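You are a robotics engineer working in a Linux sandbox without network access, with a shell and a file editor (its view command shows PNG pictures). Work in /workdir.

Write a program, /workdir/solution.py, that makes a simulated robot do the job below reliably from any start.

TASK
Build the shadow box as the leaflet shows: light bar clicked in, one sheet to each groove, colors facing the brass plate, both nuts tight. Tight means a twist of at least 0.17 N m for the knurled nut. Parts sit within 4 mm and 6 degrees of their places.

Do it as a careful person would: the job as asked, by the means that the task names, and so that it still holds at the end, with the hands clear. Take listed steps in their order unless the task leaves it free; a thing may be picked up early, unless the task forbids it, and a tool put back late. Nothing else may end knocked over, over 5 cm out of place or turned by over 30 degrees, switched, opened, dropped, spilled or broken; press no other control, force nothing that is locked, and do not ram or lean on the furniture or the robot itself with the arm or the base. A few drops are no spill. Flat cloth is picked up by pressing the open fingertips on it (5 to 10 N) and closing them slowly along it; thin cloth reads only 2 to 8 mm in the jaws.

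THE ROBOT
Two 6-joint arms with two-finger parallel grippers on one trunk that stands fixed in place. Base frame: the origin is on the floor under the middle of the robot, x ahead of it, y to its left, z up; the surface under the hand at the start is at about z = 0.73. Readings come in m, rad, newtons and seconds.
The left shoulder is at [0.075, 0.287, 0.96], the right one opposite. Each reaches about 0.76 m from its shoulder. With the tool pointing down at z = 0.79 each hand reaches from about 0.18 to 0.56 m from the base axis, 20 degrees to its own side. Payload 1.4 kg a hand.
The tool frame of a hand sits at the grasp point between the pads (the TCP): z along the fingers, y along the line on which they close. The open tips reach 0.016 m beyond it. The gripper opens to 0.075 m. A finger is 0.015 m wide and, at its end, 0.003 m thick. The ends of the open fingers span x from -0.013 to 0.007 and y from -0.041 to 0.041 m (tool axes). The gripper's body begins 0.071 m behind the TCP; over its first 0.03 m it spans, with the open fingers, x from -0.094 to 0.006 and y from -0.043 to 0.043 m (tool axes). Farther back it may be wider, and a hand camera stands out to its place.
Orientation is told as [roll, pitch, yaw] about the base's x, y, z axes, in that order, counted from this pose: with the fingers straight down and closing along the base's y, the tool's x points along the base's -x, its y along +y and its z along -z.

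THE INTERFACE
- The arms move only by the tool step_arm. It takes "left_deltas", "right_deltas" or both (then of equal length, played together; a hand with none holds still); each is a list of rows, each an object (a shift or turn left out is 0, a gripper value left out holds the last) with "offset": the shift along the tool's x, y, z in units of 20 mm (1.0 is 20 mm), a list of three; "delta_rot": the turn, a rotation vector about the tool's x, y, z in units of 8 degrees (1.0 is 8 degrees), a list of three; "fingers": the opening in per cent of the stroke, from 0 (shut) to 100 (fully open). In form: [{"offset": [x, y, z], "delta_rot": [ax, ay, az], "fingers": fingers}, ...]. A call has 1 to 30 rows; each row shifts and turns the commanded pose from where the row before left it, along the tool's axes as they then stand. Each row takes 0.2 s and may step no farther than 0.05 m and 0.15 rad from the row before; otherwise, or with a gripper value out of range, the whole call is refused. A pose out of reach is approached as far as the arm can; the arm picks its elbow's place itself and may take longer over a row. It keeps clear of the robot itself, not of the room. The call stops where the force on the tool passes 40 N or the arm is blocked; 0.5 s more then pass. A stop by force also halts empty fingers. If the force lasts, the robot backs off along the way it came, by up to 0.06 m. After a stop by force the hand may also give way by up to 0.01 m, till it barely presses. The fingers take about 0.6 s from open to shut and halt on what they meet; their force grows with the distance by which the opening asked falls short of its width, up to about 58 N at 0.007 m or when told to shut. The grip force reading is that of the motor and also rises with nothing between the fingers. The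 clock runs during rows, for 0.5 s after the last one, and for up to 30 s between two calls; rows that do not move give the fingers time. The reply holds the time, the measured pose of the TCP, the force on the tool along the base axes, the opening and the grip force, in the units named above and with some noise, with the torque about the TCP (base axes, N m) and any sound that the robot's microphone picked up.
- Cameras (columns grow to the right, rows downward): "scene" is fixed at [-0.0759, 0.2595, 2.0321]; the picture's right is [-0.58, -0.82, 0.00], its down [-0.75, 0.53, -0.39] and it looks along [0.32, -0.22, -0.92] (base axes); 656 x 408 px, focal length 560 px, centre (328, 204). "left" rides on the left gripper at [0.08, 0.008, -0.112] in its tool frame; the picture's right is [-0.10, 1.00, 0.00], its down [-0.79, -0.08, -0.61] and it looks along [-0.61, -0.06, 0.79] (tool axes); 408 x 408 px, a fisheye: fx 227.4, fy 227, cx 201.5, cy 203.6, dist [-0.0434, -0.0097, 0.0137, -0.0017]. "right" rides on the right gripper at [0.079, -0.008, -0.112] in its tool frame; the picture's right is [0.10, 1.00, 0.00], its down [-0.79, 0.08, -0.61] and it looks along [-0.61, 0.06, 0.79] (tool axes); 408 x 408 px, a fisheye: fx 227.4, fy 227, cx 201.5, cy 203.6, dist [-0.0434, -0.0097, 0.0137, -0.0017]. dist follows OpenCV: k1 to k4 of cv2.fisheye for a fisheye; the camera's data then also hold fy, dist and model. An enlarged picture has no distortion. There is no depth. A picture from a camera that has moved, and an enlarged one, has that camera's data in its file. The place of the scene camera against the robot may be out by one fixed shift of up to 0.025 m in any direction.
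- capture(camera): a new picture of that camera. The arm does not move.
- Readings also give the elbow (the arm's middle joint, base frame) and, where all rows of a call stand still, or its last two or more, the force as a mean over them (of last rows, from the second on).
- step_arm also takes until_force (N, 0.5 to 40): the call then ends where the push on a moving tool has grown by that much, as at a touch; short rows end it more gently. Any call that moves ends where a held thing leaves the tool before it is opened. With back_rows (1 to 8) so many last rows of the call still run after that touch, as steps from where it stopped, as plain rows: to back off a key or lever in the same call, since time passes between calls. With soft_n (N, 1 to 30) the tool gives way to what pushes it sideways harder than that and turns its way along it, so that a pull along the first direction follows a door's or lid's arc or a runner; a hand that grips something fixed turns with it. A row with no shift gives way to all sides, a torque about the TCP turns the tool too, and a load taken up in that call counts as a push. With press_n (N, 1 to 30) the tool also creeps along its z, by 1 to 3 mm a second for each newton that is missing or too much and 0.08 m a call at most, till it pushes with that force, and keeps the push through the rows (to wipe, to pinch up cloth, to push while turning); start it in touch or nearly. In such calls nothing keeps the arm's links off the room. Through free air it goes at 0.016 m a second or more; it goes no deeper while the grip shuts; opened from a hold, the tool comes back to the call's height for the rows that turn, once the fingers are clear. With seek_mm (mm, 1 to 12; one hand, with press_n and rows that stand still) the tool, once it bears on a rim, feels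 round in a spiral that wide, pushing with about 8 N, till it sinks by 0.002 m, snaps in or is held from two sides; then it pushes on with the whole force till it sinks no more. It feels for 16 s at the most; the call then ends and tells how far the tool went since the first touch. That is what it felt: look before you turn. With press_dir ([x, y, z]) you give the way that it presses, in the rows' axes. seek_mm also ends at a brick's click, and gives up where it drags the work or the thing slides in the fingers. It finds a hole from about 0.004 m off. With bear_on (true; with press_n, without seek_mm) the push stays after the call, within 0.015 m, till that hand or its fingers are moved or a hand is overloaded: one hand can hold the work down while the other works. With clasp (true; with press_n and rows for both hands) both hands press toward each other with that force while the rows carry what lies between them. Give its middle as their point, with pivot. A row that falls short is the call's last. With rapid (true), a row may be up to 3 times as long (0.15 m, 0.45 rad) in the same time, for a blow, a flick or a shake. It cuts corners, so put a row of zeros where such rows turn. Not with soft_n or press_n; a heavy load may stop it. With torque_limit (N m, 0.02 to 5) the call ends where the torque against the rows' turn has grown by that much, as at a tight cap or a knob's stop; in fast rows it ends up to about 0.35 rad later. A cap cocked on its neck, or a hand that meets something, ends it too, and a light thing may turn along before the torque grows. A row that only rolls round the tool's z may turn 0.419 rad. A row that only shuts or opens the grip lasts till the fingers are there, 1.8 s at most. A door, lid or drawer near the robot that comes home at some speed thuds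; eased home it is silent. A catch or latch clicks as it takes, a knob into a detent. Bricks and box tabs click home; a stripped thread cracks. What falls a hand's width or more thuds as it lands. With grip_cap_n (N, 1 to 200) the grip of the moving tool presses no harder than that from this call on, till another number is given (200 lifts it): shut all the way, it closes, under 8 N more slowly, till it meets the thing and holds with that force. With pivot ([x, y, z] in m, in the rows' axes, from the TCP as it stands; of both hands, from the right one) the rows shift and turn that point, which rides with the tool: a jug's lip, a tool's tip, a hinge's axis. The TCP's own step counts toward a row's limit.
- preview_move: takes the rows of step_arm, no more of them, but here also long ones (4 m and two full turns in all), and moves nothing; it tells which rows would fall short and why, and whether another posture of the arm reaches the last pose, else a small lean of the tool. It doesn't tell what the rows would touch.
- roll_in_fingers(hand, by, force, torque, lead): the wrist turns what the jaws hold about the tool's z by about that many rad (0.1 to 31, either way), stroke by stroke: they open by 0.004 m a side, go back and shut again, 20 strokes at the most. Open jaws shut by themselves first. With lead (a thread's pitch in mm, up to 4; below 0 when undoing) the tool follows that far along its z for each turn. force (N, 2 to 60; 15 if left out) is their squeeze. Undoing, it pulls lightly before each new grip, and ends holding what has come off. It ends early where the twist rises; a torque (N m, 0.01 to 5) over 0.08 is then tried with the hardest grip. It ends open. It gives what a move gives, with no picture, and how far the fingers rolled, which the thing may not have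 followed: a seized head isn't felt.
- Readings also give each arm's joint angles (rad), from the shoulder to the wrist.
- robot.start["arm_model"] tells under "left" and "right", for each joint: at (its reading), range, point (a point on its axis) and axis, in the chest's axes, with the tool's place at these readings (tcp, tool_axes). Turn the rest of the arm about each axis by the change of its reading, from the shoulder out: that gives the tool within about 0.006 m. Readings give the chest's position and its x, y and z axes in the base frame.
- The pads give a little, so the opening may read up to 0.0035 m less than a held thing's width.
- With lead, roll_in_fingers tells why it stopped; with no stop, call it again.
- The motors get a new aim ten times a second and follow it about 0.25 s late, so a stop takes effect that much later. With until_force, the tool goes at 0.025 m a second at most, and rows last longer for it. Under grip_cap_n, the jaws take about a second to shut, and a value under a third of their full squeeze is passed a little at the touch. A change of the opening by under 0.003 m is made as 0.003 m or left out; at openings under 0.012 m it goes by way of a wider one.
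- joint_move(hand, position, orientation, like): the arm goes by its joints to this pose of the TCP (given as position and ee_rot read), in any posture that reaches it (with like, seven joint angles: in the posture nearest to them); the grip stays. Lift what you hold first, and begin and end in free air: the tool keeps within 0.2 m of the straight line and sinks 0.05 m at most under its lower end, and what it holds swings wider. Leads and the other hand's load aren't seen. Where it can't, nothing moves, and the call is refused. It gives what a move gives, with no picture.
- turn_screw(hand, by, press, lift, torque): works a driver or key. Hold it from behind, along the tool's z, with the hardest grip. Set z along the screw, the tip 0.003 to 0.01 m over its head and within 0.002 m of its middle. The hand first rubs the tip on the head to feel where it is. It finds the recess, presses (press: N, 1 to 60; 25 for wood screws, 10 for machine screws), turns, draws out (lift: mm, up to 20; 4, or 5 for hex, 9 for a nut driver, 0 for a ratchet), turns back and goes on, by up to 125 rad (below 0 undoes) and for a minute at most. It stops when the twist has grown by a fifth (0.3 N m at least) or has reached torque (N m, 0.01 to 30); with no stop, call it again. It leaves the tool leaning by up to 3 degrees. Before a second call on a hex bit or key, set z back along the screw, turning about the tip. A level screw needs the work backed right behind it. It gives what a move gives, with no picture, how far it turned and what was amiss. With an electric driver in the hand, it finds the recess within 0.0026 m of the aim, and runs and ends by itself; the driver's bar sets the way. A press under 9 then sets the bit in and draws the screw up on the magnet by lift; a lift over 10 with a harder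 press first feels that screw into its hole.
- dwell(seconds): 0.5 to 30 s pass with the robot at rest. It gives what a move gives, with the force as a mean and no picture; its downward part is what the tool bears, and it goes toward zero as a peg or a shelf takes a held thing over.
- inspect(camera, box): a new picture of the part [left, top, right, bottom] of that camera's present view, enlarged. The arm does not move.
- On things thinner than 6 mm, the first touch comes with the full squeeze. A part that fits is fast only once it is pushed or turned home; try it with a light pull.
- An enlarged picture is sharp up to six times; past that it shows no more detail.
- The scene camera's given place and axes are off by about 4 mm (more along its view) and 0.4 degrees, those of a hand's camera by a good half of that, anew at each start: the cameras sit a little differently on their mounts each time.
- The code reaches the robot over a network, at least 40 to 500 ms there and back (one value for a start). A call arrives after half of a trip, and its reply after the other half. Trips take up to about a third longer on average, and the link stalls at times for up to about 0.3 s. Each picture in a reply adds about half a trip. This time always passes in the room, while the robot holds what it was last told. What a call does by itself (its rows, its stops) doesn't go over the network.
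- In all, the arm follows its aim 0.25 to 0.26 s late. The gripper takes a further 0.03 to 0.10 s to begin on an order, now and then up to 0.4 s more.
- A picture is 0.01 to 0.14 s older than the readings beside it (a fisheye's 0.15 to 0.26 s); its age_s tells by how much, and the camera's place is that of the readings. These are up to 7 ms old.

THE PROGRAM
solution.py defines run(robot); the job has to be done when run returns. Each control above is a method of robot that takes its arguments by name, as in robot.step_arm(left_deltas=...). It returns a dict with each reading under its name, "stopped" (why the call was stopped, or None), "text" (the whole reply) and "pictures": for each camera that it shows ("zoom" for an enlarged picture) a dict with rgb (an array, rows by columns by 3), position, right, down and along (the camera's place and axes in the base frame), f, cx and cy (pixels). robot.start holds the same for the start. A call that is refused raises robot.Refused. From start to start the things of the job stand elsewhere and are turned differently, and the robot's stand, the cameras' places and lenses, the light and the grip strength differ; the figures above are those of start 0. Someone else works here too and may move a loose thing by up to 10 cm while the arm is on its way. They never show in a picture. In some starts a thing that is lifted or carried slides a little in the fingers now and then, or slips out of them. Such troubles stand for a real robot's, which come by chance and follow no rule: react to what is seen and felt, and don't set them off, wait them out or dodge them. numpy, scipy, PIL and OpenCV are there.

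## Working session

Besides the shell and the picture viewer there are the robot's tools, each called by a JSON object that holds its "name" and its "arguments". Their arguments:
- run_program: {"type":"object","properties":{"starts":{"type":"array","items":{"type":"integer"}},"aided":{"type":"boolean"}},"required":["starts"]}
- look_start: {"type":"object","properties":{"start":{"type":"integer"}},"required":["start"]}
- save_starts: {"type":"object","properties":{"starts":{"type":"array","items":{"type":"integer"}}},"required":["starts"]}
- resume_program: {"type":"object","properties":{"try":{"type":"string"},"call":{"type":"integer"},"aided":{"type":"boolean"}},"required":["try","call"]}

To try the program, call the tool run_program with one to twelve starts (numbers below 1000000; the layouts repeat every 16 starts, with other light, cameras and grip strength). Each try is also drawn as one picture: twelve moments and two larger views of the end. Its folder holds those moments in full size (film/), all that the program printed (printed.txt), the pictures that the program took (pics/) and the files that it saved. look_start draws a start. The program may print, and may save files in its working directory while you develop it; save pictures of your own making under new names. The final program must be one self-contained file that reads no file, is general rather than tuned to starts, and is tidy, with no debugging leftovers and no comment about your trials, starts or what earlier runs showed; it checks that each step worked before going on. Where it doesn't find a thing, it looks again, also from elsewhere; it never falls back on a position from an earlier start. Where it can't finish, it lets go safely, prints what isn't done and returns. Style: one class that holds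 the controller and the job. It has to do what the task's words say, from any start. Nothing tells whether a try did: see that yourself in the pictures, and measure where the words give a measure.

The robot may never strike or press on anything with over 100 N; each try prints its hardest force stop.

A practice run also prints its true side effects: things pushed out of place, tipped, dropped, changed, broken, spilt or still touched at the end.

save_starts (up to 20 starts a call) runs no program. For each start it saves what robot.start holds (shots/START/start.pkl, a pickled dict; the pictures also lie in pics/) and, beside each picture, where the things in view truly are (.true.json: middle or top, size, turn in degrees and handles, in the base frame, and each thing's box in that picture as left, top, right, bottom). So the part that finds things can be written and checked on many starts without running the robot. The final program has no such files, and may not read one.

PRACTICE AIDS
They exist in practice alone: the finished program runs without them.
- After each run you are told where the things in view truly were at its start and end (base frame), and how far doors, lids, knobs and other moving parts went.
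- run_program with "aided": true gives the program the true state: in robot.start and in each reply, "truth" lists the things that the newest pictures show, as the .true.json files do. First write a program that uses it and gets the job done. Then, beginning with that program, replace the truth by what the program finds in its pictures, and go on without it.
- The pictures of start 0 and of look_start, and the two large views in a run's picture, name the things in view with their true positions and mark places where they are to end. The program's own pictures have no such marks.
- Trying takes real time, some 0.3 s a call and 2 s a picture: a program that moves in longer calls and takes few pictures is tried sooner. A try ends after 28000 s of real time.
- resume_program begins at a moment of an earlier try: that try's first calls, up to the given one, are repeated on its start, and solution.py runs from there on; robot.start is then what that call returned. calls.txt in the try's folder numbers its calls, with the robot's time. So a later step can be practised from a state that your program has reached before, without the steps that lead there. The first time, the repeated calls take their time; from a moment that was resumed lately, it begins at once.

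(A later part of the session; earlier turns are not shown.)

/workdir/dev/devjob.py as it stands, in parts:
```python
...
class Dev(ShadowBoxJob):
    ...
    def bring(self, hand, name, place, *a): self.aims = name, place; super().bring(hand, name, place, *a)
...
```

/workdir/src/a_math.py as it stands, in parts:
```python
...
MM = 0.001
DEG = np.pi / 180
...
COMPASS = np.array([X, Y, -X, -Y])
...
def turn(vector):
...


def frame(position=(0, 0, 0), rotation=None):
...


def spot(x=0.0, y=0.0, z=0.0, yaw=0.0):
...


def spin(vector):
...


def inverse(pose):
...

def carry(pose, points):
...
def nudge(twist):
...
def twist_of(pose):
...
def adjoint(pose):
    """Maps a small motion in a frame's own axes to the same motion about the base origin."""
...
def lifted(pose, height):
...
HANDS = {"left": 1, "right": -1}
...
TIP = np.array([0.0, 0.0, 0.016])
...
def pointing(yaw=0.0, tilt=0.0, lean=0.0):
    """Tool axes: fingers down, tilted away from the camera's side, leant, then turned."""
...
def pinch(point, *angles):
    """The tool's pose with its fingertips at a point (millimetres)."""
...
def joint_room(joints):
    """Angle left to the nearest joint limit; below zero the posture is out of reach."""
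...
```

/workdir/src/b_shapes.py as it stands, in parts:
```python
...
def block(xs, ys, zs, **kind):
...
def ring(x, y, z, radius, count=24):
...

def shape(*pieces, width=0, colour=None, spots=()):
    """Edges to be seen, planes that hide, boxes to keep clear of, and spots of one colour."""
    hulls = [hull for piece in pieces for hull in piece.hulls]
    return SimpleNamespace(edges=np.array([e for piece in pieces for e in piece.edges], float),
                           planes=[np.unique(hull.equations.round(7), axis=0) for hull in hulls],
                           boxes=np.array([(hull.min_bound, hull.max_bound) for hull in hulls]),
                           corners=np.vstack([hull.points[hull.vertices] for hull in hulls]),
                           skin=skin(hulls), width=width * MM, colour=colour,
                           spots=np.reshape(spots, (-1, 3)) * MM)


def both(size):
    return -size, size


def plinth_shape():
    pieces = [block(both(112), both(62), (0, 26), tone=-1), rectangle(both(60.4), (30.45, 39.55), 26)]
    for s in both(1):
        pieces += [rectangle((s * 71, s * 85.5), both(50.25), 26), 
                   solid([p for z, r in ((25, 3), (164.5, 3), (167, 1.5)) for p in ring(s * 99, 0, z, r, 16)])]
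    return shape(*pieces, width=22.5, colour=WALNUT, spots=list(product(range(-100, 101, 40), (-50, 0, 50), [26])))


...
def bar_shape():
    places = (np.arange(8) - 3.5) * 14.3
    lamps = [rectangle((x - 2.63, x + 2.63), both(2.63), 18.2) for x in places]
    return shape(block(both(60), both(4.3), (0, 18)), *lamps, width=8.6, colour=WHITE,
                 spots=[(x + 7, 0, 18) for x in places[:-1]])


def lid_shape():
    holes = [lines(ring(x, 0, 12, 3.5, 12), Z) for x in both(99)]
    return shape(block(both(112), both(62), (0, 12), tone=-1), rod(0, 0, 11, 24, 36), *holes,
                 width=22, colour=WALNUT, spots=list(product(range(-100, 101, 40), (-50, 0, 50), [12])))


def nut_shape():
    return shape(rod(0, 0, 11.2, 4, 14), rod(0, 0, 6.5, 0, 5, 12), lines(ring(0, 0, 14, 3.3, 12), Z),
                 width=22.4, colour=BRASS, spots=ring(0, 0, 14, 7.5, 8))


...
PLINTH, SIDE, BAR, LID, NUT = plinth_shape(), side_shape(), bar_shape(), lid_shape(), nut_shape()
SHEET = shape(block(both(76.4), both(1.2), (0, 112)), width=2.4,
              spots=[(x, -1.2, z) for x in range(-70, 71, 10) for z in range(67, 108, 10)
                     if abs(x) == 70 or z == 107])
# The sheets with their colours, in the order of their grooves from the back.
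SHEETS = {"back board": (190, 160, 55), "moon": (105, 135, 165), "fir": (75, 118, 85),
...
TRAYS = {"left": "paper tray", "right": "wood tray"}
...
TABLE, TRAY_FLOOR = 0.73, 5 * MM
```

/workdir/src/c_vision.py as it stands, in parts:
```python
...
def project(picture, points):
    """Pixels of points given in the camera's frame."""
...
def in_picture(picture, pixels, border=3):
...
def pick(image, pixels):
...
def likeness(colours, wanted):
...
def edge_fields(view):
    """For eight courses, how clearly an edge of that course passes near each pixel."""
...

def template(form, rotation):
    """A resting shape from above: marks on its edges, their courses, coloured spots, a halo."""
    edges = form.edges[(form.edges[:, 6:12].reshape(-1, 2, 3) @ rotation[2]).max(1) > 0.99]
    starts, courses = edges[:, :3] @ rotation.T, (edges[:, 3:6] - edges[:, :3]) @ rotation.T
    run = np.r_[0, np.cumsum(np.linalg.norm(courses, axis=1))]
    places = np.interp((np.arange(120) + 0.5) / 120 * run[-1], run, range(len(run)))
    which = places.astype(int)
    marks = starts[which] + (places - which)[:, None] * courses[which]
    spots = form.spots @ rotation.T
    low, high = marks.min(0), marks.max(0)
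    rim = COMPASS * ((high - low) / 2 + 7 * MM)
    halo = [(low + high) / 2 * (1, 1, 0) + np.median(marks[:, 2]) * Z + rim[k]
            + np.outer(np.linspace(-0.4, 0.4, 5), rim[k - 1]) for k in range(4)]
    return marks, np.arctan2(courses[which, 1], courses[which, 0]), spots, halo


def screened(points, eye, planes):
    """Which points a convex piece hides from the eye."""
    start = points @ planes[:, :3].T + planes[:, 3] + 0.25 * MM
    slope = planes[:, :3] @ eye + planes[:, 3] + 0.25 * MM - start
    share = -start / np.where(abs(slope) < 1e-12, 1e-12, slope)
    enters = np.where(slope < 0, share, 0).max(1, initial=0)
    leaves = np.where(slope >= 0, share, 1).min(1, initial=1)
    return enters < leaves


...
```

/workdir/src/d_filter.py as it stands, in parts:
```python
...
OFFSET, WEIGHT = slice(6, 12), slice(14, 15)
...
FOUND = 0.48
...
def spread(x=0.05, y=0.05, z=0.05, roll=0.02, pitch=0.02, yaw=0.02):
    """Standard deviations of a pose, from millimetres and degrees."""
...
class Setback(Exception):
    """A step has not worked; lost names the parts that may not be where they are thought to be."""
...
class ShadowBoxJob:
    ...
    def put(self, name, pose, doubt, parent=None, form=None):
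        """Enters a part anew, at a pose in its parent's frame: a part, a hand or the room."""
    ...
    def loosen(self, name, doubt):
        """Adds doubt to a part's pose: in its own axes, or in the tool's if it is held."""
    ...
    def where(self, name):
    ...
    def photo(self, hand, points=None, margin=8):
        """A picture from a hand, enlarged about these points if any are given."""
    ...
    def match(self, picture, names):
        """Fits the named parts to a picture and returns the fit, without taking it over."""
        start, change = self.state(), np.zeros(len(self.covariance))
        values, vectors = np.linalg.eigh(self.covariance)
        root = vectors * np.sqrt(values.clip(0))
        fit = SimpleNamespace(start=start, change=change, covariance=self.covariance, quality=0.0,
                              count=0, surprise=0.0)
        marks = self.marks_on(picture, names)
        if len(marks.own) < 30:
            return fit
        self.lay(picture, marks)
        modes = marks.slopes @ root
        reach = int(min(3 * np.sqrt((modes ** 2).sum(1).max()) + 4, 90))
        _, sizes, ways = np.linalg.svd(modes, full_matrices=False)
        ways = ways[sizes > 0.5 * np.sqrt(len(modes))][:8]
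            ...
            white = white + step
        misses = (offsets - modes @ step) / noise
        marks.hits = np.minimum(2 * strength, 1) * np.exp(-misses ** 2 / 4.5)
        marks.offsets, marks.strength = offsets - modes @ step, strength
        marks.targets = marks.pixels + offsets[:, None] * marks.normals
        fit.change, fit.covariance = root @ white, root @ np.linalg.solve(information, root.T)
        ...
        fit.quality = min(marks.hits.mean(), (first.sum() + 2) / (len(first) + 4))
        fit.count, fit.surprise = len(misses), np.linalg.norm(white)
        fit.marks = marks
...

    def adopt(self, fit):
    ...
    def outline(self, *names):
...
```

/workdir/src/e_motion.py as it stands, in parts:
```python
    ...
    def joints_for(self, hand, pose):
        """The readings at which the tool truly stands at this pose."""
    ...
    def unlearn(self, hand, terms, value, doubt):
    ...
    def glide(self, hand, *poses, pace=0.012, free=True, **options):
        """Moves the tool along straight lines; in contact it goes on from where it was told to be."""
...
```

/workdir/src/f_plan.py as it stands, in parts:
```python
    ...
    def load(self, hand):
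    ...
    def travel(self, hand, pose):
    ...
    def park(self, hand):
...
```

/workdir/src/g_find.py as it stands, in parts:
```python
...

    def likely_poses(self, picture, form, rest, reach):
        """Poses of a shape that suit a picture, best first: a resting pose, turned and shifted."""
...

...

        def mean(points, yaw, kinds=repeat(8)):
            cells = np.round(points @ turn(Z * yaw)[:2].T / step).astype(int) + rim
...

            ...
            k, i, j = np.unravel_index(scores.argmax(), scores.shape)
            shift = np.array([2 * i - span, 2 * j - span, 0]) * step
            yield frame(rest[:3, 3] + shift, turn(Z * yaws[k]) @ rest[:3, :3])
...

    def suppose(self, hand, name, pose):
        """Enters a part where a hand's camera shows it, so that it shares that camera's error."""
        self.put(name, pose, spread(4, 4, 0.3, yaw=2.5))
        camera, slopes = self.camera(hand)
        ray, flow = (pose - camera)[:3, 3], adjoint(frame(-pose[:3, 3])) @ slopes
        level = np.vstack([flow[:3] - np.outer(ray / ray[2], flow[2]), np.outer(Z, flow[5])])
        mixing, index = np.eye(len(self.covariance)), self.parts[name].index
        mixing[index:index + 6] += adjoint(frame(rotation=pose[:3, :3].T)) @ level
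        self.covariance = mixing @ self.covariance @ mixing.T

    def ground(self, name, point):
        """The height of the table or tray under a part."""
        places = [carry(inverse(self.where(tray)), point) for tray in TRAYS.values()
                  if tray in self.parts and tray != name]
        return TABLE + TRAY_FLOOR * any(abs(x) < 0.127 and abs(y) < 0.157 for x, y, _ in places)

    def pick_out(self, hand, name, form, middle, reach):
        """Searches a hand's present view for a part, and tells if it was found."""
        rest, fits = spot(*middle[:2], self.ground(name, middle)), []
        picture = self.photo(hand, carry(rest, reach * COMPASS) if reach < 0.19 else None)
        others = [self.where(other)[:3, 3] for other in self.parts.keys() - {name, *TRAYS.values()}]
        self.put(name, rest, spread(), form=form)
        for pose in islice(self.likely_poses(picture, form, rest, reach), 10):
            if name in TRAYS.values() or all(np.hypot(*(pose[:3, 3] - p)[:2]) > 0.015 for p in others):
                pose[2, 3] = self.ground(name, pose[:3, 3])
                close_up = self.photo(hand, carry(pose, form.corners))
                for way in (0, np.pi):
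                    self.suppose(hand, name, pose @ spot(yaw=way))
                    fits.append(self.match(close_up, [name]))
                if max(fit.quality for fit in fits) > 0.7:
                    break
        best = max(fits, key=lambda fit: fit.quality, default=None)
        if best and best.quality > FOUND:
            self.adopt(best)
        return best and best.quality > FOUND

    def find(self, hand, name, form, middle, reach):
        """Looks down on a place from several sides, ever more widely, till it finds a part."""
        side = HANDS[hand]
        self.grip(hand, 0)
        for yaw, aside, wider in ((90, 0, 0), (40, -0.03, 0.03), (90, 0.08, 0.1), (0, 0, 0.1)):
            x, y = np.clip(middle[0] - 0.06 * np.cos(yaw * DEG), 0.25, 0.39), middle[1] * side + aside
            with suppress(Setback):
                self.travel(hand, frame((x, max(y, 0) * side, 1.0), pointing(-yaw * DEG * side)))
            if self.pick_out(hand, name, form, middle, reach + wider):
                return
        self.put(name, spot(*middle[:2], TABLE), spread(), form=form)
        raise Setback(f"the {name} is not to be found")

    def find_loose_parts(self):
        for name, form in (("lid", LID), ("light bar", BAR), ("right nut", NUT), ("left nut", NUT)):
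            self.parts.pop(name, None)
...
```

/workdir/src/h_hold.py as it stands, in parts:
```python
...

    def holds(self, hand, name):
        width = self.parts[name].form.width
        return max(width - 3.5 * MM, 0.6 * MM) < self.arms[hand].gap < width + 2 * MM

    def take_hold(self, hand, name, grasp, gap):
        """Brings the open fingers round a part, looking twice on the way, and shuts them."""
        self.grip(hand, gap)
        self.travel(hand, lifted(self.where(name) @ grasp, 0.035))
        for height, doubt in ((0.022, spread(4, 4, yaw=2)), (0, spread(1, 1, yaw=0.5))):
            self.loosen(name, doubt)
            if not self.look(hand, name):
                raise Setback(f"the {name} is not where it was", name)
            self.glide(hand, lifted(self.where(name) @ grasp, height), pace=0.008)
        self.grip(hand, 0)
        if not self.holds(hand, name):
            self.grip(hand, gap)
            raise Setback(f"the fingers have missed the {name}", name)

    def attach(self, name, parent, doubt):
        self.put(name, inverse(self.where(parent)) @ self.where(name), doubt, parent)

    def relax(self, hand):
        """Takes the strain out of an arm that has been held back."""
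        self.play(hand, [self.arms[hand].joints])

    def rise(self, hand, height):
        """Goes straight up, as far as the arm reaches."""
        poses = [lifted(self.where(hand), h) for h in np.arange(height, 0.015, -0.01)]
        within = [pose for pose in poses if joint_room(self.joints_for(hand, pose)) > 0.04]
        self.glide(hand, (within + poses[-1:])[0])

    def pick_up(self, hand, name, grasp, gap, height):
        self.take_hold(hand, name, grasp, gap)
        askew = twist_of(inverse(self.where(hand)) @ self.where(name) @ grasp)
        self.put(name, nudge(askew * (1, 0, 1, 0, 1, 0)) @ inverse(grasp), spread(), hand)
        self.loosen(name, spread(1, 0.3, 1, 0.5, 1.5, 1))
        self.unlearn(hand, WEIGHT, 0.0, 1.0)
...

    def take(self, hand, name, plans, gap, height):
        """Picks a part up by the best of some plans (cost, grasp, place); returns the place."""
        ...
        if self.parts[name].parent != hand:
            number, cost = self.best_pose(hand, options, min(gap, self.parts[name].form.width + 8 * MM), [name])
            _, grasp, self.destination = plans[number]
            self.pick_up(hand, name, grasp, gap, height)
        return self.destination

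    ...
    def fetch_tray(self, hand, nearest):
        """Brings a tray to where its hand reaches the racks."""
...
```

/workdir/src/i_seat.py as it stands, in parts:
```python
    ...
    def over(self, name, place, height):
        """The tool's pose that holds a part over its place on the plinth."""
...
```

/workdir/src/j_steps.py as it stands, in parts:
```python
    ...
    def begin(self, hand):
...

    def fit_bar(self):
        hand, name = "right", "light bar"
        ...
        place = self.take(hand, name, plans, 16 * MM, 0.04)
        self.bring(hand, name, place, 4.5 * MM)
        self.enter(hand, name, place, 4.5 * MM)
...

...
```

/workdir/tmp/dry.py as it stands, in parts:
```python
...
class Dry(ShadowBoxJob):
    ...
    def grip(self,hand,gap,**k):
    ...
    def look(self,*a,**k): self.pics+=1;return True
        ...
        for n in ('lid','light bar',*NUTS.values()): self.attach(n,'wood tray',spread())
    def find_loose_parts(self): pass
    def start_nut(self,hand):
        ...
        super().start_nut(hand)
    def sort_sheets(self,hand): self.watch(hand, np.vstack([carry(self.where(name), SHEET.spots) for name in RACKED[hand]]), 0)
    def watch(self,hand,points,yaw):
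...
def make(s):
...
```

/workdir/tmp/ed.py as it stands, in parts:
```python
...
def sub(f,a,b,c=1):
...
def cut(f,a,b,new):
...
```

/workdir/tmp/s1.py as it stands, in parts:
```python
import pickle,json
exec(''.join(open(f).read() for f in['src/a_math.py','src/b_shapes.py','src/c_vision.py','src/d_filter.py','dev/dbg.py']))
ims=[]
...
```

View /workdir/tmp/m.png

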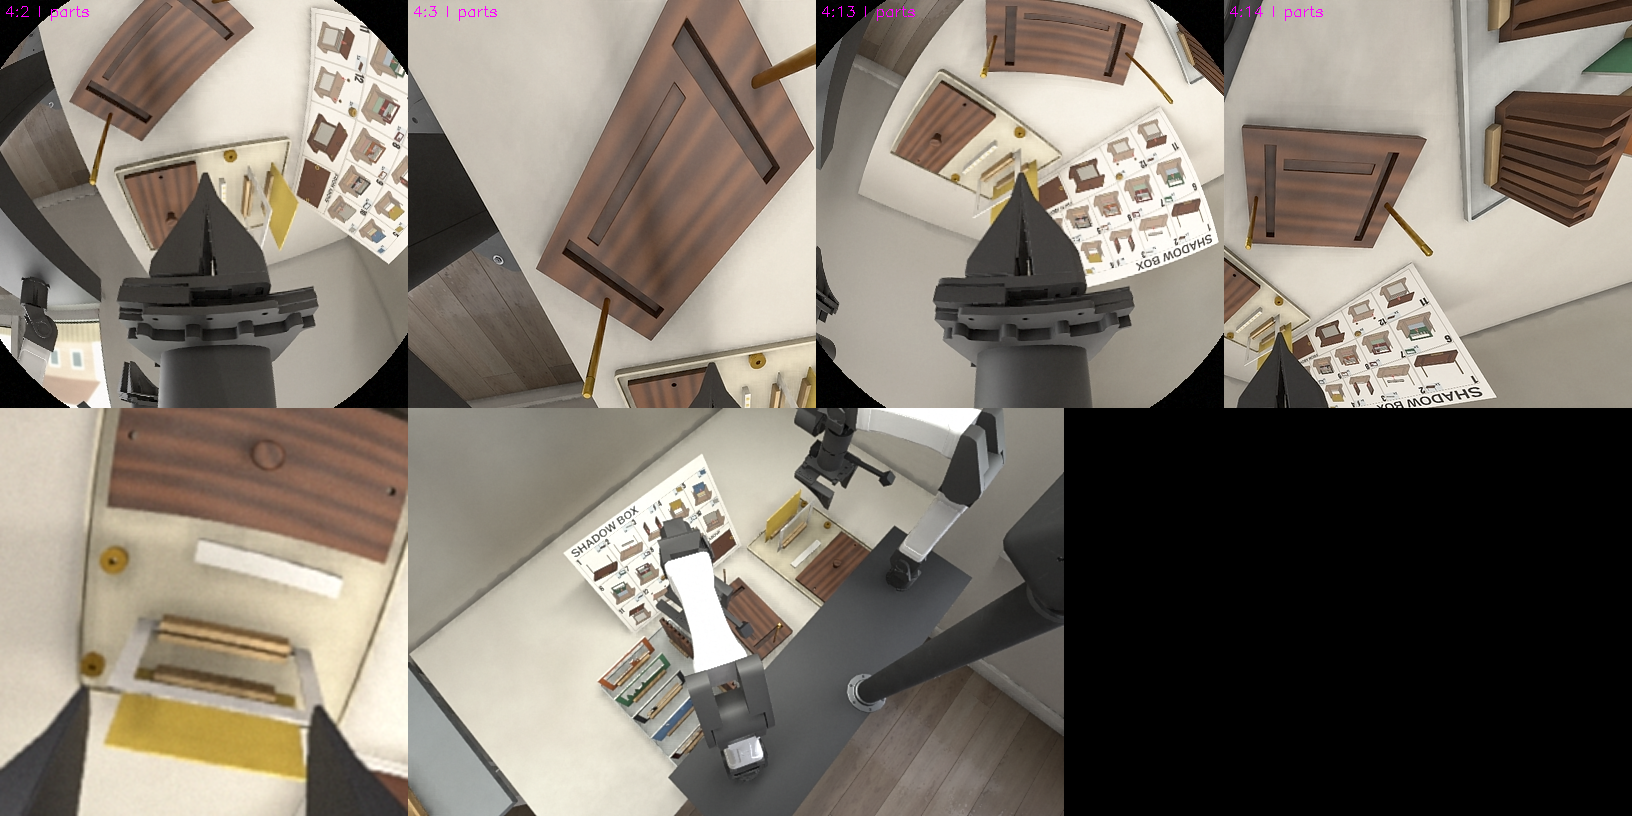

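```bash
cd /workdir; python3 - <<'E'
exec(open('/workdir/tmp/ed.py').read())
f='src/b_shapes.py'
cut(f,'def shape(*pieces','def both','''def shape(*pieces, width=0, colour=None, fallen=()):
    """Edges to be seen, planes that hide, boxes to keep clear of, and the ways it may rest."""
    hulls = [hull for piece in pieces for hull in piece.hulls]
    return SimpleNamespace(edges=np.array([e for piece in pieces for e in piece.edges], float),
                           planes=[np.unique(hull.equations.round(7), axis=0) for hull in hulls],
                           boxes=np.array([(hull.min_bound, hull.max_bound) for hull in hulls]),
                           corners=np.vstack([hull.points[hull.vertices] for hull in hulls]),
                           skin=skin(hulls), width=width * MM, colour=colour,
                           rests=[np.eye(4), *fallen])


''')
sub(f,', spots=list(product(range(-100, 101, 40), (-50, 0, 50), [26])))',')')
sub(f,', spots=list(product(range(-100, 101, 40), (-50, 0, 50), [12])))',')')
sub(f,'spots=[(x + 7, 0, 18) for x in places[:-1]])','fallen=[frame((0, 9 * MM, 4.3 * MM), turn(X * np.pi / 2))])')
sub(f,', spots=ring(0, 0, 14, 7.5, 8))',')')
cut(f,'SHEET = shape','# The sheets with','''SHEET = shape(block(both(76.4), both(1.2), (0, 112)), width=2.4)
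SHEET_BORDER = MM * np.array([(x, -1.2, z) for x in range(-70, 71, 10) for z in range(67, 108, 10)
                              if abs(x) == 70 or z == 107])
''')
cut('src/c_vision.py','def template(','def screened','''def template(form, rest):
    """A resting shape from above: marks on its edges, their courses, spots on it and round it."""
    edges = form.edges[(form.edges[:, 6:12].reshape(-1, 2, 3) @ rest[2, :3]).max(1) > 0.99]
    starts, ends = carry(rest, edges[:, :3]), carry(rest, edges[:, 3:6])
    run = np.r_[0, np.cumsum(np.linalg.norm(ends - starts, axis=1))]
    places = np.interp((np.arange(120) + 0.5) / 120 * run[-1], run, range(len(run)))
    which = places.astype(int)
    courses = (ends - starts)[which]
    marks = starts[which] + (places - which)[:, None] * courses
    top, half = Z * np.median(marks[:, 2]), np.ptp(marks, axis=0) / 2
    spots = top + half * [(x, y, 0) for x in np.linspace(-0.7, 0.7, 6) for y in both(0.4)]
    rim = COMPASS * (half + 7 * MM)
    halo = [top + rim[k] + np.outer(np.linspace(-0.4, 0.4, 5), rim[k - 1]) for k in range(4)]
    return marks, np.arctan2(courses[:, 1], courses[:, 0]), spots, halo


''')
f='src/d_filter.py'
sub(f,'count=0, surprise=0.0)','evidence=-np.inf, count=0, surprise=0.0)')
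sub(f,'''        fit.count, fit.surprise =''','''        fit.evidence = (marks.hits - 0.4).sum()
        fit.count, fit.surprise =''')
f='src/g_find.py'
cut(f,'    def likely_poses','        def mean(','''    def likely_poses(self, picture, form, rest, middle, reach):
        """Poses of a resting shape within reach of a point that suit a picture, best first."""
        step, back = 1.5 * MM, inverse(self.camera(picture["hand"])[0])
        marks, courses, spots, halo = template(form, rest)
        span, rim = int(reach / step), int(np.linalg.norm(marks, axis=1).max() / step) + 8
        grid = (np.moveaxis(np.indices([2 * (span + rim) + 1] * 2), 0, -1) - span - rim) * step

        @lru_cache(maxsize=None)
        def layers(height):
            points = np.dstack([grid, np.full(grid.shape[:2], height * MM)]) + middle
            pixels = project(picture, carry(back, points))
            view, shown = pick(picture["smooth"], pixels), in_picture(picture, pixels, 4)
            colour = likeness(view, form.colour) if form.colour else 0
            return [layer * shown for layer in (*edge_fields(view), colour)]

''')
cut(f,'            shift = np.array([2 * i','            alike','''            yield spot(*middle + np.array([2 * i - span, 2 * j - span, 0]) * step, yaws[k]) @ rest
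''')
cut(f,'    def suppose','    def ground','''    def suppose(self, hand, name, pose):
        """Enters a part where a hand's camera shows it, so that it shares that camera's error."""
        self.put(name, pose, spread(4, 4, 0.3, yaw=2.5))
        camera, slopes = self.camera(hand)
        ray, flow = (pose - camera)[:3, 3], adjoint(frame(-pose[:3, 3])) @ slopes
        mixing, index = np.eye(len(self.covariance)), self.parts[name].index
        own = mixing[index:index + 6]
        own += np.vstack([flow[:3] - np.outer(ray / ray[2], flow[2]), np.outer(Z, flow[5])])
        own[:] = adjoint(frame(rotation=pose[:3, :3].T)) @ own
        self.covariance = mixing @ self.covariance @ mixing.T

    def either_way(self, hand, name, pose):
        """The better fit of a part to a close-up: at this pose, or turned half round."""
        corners = carry(pose, self.parts[name].form.corners)
        picture, fits = self.photo(hand, corners), []
        middle = frame((corners.min(0) + corners.max(0)) / 2)
        for way in (0, np.pi):
            self.suppose(hand, name, middle @ spot(yaw=way) @ inverse(middle) @ pose)
            fits.append(self.match(picture, [name]))
        return max(fits, key=lambda fit: fit.evidence)

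''')
cut(f,'    def pick_out','    def find_loose','''    def pick_out(self, hand, name, form, middle, reach):
        """Searches a hand's present view for a part, and tells if it was found."""
        middle, fits = np.r_[middle[:2], self.ground(name, middle)], []
        picture = self.photo(hand, middle + reach * COMPASS if reach < 0.19 else None)
        others = [self.where(other)[:3, 3] for other in self.parts.keys() - {name, *TRAYS.values()}]
        self.put(name, frame(middle), spread(), form=form)
        for poses in islice(zip(*[self.likely_poses(picture, form, rest, middle, reach)
                                  for rest in form.rests]), 8):
            for pose in poses:
                point = pose[:3, 3]
                if name in TRAYS.values() or all(np.hypot(*(point - p)[:2]) > 0.015 for p in others):
                    pose = lifted(pose, self.ground(name, point) - middle[2])
                    fits.append(self.either_way(hand, name, pose))
            if any(fit.quality > 0.68 for fit in fits):
                break
        fits = [fit for fit in fits if fit.quality > FOUND]
        if fits:
            self.adopt(max(fits, key=lambda fit: fit.evidence))
        return bool(fits)

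    def find(self, hand, name, form, middle, reach):
        """Looks down on a place from several sides, ever more widely, till it finds a part."""
        side = HANDS[hand]
        self.grip(hand, 0)
        for yaw, back, wider in ((90, 0.03, 0), (40, 0.03, 0.03), (90, 0.11, 0.1), (0, 0.05, 0.1)):
            x, y, _ = middle - back * turn(-Z * yaw * DEG * side)[:, 0]
            with suppress(Setback):
                self.travel(hand, frame((np.clip(x, 0.25, 0.39), max(y * side, 0) * side, 1.0),
                                        pointing(-yaw * DEG * side, -8 * DEG)))
            if self.pick_out(hand, name, form, middle, reach + wider):
                return
        self.put(name, spot(*middle[:2], TABLE), spread(), form=form)
        raise Setback(f"the {name} is not to be found")

''')
sub(f,'SHEET.spots','SHEET_BORDER',2)
sub('tmp/dry.py','SHEET.spots','SHEET_BORDER')
f='src/h_hold.py'
cut(f,'    def holds','    def attach','''    def holds(self, hand, name):
        """Tells if the fingers' gap is the part's width, whichever way it is held."""
        form = self.parts[name].form
        closing = self.where(hand)[:3, 1] @ self.where(name)[:3, :3]
        width = np.ptp(form.corners[:, 2]) if abs(closing[2]) > 0.9 else form.width
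        return max(width - 3.5 * MM, 0.6 * MM) < self.arms[hand].gap < width + 2 * MM

    def take_hold(self, hand, name, grasp, gap, way=Z):
        """Brings the open fingers round a part, looking twice on the way, and shuts them."""
        self.grip(hand, gap)
        self.travel(hand, frame(0.035 * way) @ self.where(name) @ grasp)
        for height, doubt in ((0.022, 4), (0, 1)):
            self.loosen(name, spread(doubt, doubt, doubt / 4, yaw=doubt / 2))
            if not self.look(hand, name):
                raise Setback(f"the {name} is not where it was", name)
            self.glide(hand, frame(height * way) @ self.where(name) @ grasp, pace=0.008)
        self.grip(hand, 0)
        if not self.holds(hand, name):
            self.grip(hand, gap)
            raise Setback(f"the fingers have missed the {name}", name)

    def take_over(self, hand, name, grasp):
        """Enters a part as held: the pads have centred and squared it."""
        askew = twist_of(inverse(self.where(hand)) @ self.where(name) @ grasp)
        self.put(name, nudge(askew * (1, 0, 1, 0, 1, 0)) @ inverse(grasp), spread(), hand)
        self.loosen(name, spread(1, 0.3, 1, 0.5, 1.5, 1))
        self.unlearn(hand, WEIGHT, 0.0, 1.0)
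        self.relax(hand)

''')
cut(f,'    def pick_up','    def take(','')
sub(f,'''            self.pick_up(hand, name, grasp, gap, height)
''','''            self.take_hold(hand, name, grasp, gap)
            self.take_over(hand, name, grasp)
            self.rise(hand, height)
''')
sub(f,'min(gap, self.parts[name].form.width + 8 * MM), [name])','gap - 6 * MM, [name])')
f='src/j_steps.py'
cut(f,'    def fit_bar','        self.bring(hand, name, place, 4.5','''    def right_bar(self):
        """Takes the bar up from lying on its side, and hands it over with its lamps on top."""
        name = "light bar"
        if not self.load("right"):
            pose = self.where(name)
            self.watch("right", self.outline(name), np.arctan(pose[1, 2] / pose[0, 2]))
            self.adopt(self.either_way("right", name, pose))
        roll = np.sign(self.where(name)[2, 1]) if not self.load("right") else 1
        flat = inverse(BAR.rests[1])
        plans = [(tilt / 50, flat @ pinch((x, 0, 1.5), yaw, tilt * DEG),
                  spot(0, 0, 0.19, way) @ spin(-X * np.sign(way) * 45 * DEG))
                 for x in both(38) for yaw in (0, np.pi) for tilt in (0, 10) for way in both(np.pi / 2)]
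        place = self.take("right", name, plans, 28 * MM, 0.04)
        self.travel("right", self.over(name, place, 0))
        held = carry(inverse(self.parts[name].pose), TIP)[0]
        grasp = pinch((-np.sign(held) * 12, 0, 7), np.pi * (self.where(name)[0, 0] < 0))
        self.take_hold("left", name, grasp, 20 * MM, self.where(name)[:3, 2])
        self.take_over("left", name, grasp)
        self.grip("right", 32 * MM)
        self.glide("right", self.where("right") @ spot(z=-0.04))
        self.park("right")
        self.destination = spot(0, 35 * MM, 22 * MM, np.pi * (self.where(name)[0, 0] * grasp[0, 0] > 0))

    def fit_bar(self):
        name = "light bar"
        self.begin("right")
        if self.parts[name].parent is None and self.fetch_tray("right", 0):
            self.find_loose_parts()
        if self.parts[name].parent != "left" and self.where(name)[2, 2] < 0.8:
            self.right_bar()
        hand = "left" if self.load("left") else "right"
        plans = [(tilt / 50 + abs(x) / 500, pinch((x, 0, 7), yaw, tilt * DEG),
                  spot(0, 35 * MM, 22 * MM, way))
                 for x in (-20, 0, 20) for yaw in (0, np.pi) for tilt in (0, 10, 20) for way in (0, np.pi)]
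        place = self.take(hand, name, plans, 16 * MM, 0.04)
''')
E
cat > tmp/rb.py <<'E'
import sys;sys.path.insert(0,'tmp')
from dry import *
# feasibility of the hand-over of a lying bar
for s in (9,12,7):
  j=make(s);x,y,_=j.middle;j.put('plinth',spot(max(.28,x-.135),y-np.clip(y,-.02,.02),TABLE,-np.pi/2),spread())
  for way in (np.pi/2,-np.pi/2):
    for roll in (45,-45):
      place=j.where('plinth')@spot(0,0,.19,way)@spin(X*roll*DEG)
      if place[1,2]<0: continue
      print(s,'way',way,'roll',roll,'lamps',place[:3,2])
      flat=inverse(BAR.rests[1])
      for k,(rest) in enumerate([flat,spin(Z*np.pi)@flat]):
        for yaw in (0,np.pi):
          g=place@rest@pinch((0,0,1.5),yaw);print('   right',k,round(yaw),'dir',g[:3,2],'room %.0f'%(joint_room(j.joints_for('right',g))/DEG))
      for yaw in (0,np.pi): g=place@pinch((0,0,7),yaw);print('   left',round(yaw),'room %.0f'%(joint_room(j.joints_for('left',g))/DEG))
E
python3 tmp/rb.py | head -30
```

```text
9 way 1.5707963267948966 roll -45 lamps [0.   0.71 0.71]
   right 0 0 dir [ 0.   -0.71  0.71] room -120
   right 0 3 dir [ 0.   -0.71  0.71] room -108
   right 1 0 dir [ 0.    0.71 -0.71] room -7
   right 1 3 dir [ 0.    0.71 -0.71] room 27
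   left 0 room 26
   left 3 room -9
9 way -1.5707963267948966 roll 45 lamps [-0.    0.71  0.71]
   right 0 0 dir [-0.    0.71 -0.71] room -7
   right 0 3 dir [-0.    0.71 -0.71] room 27
   right 1 0 dir [-0.   -0.71  0.71] room -120
   right 1 3 dir [-0.   -0.71  0.71] room -108
   left 0 room -9
   left 3 room 26
12 way 1.5707963267948966 roll -45 lamps [0.   0.71 0.71]
   right 0 0 dir [ 0.   -0.71  0.71] room -131
   right 0 3 dir [ 0.   -0.71  0.71] room -114
   right 1 0 dir [ 0.    0.71 -0.71] room -25
   right 1 3 dir [ 0.    0.71 -0.71] room 38
   left 0 room 36
   left 3 room -16
12 way -1.5707963267948966 roll 45 lamps [-0.    0.71  0.71]
   right 0 0 dir [-0.    0.71 -0.71] room -25
   right 0 3 dir [-0.    0.71 -0.71] room 38
   right 1 0 dir [-0.   -0.71  0.71] room -131
   right 1 3 dir [-0.   -0.71  0.71] room -114
   left 0 room -16
   left 3 room 36
7 way 1.5707963267948966 roll -45 lamps [0.   0.71 0.71]
   right 0 0 dir [ 0.   -0.71  0.71] room -106
```

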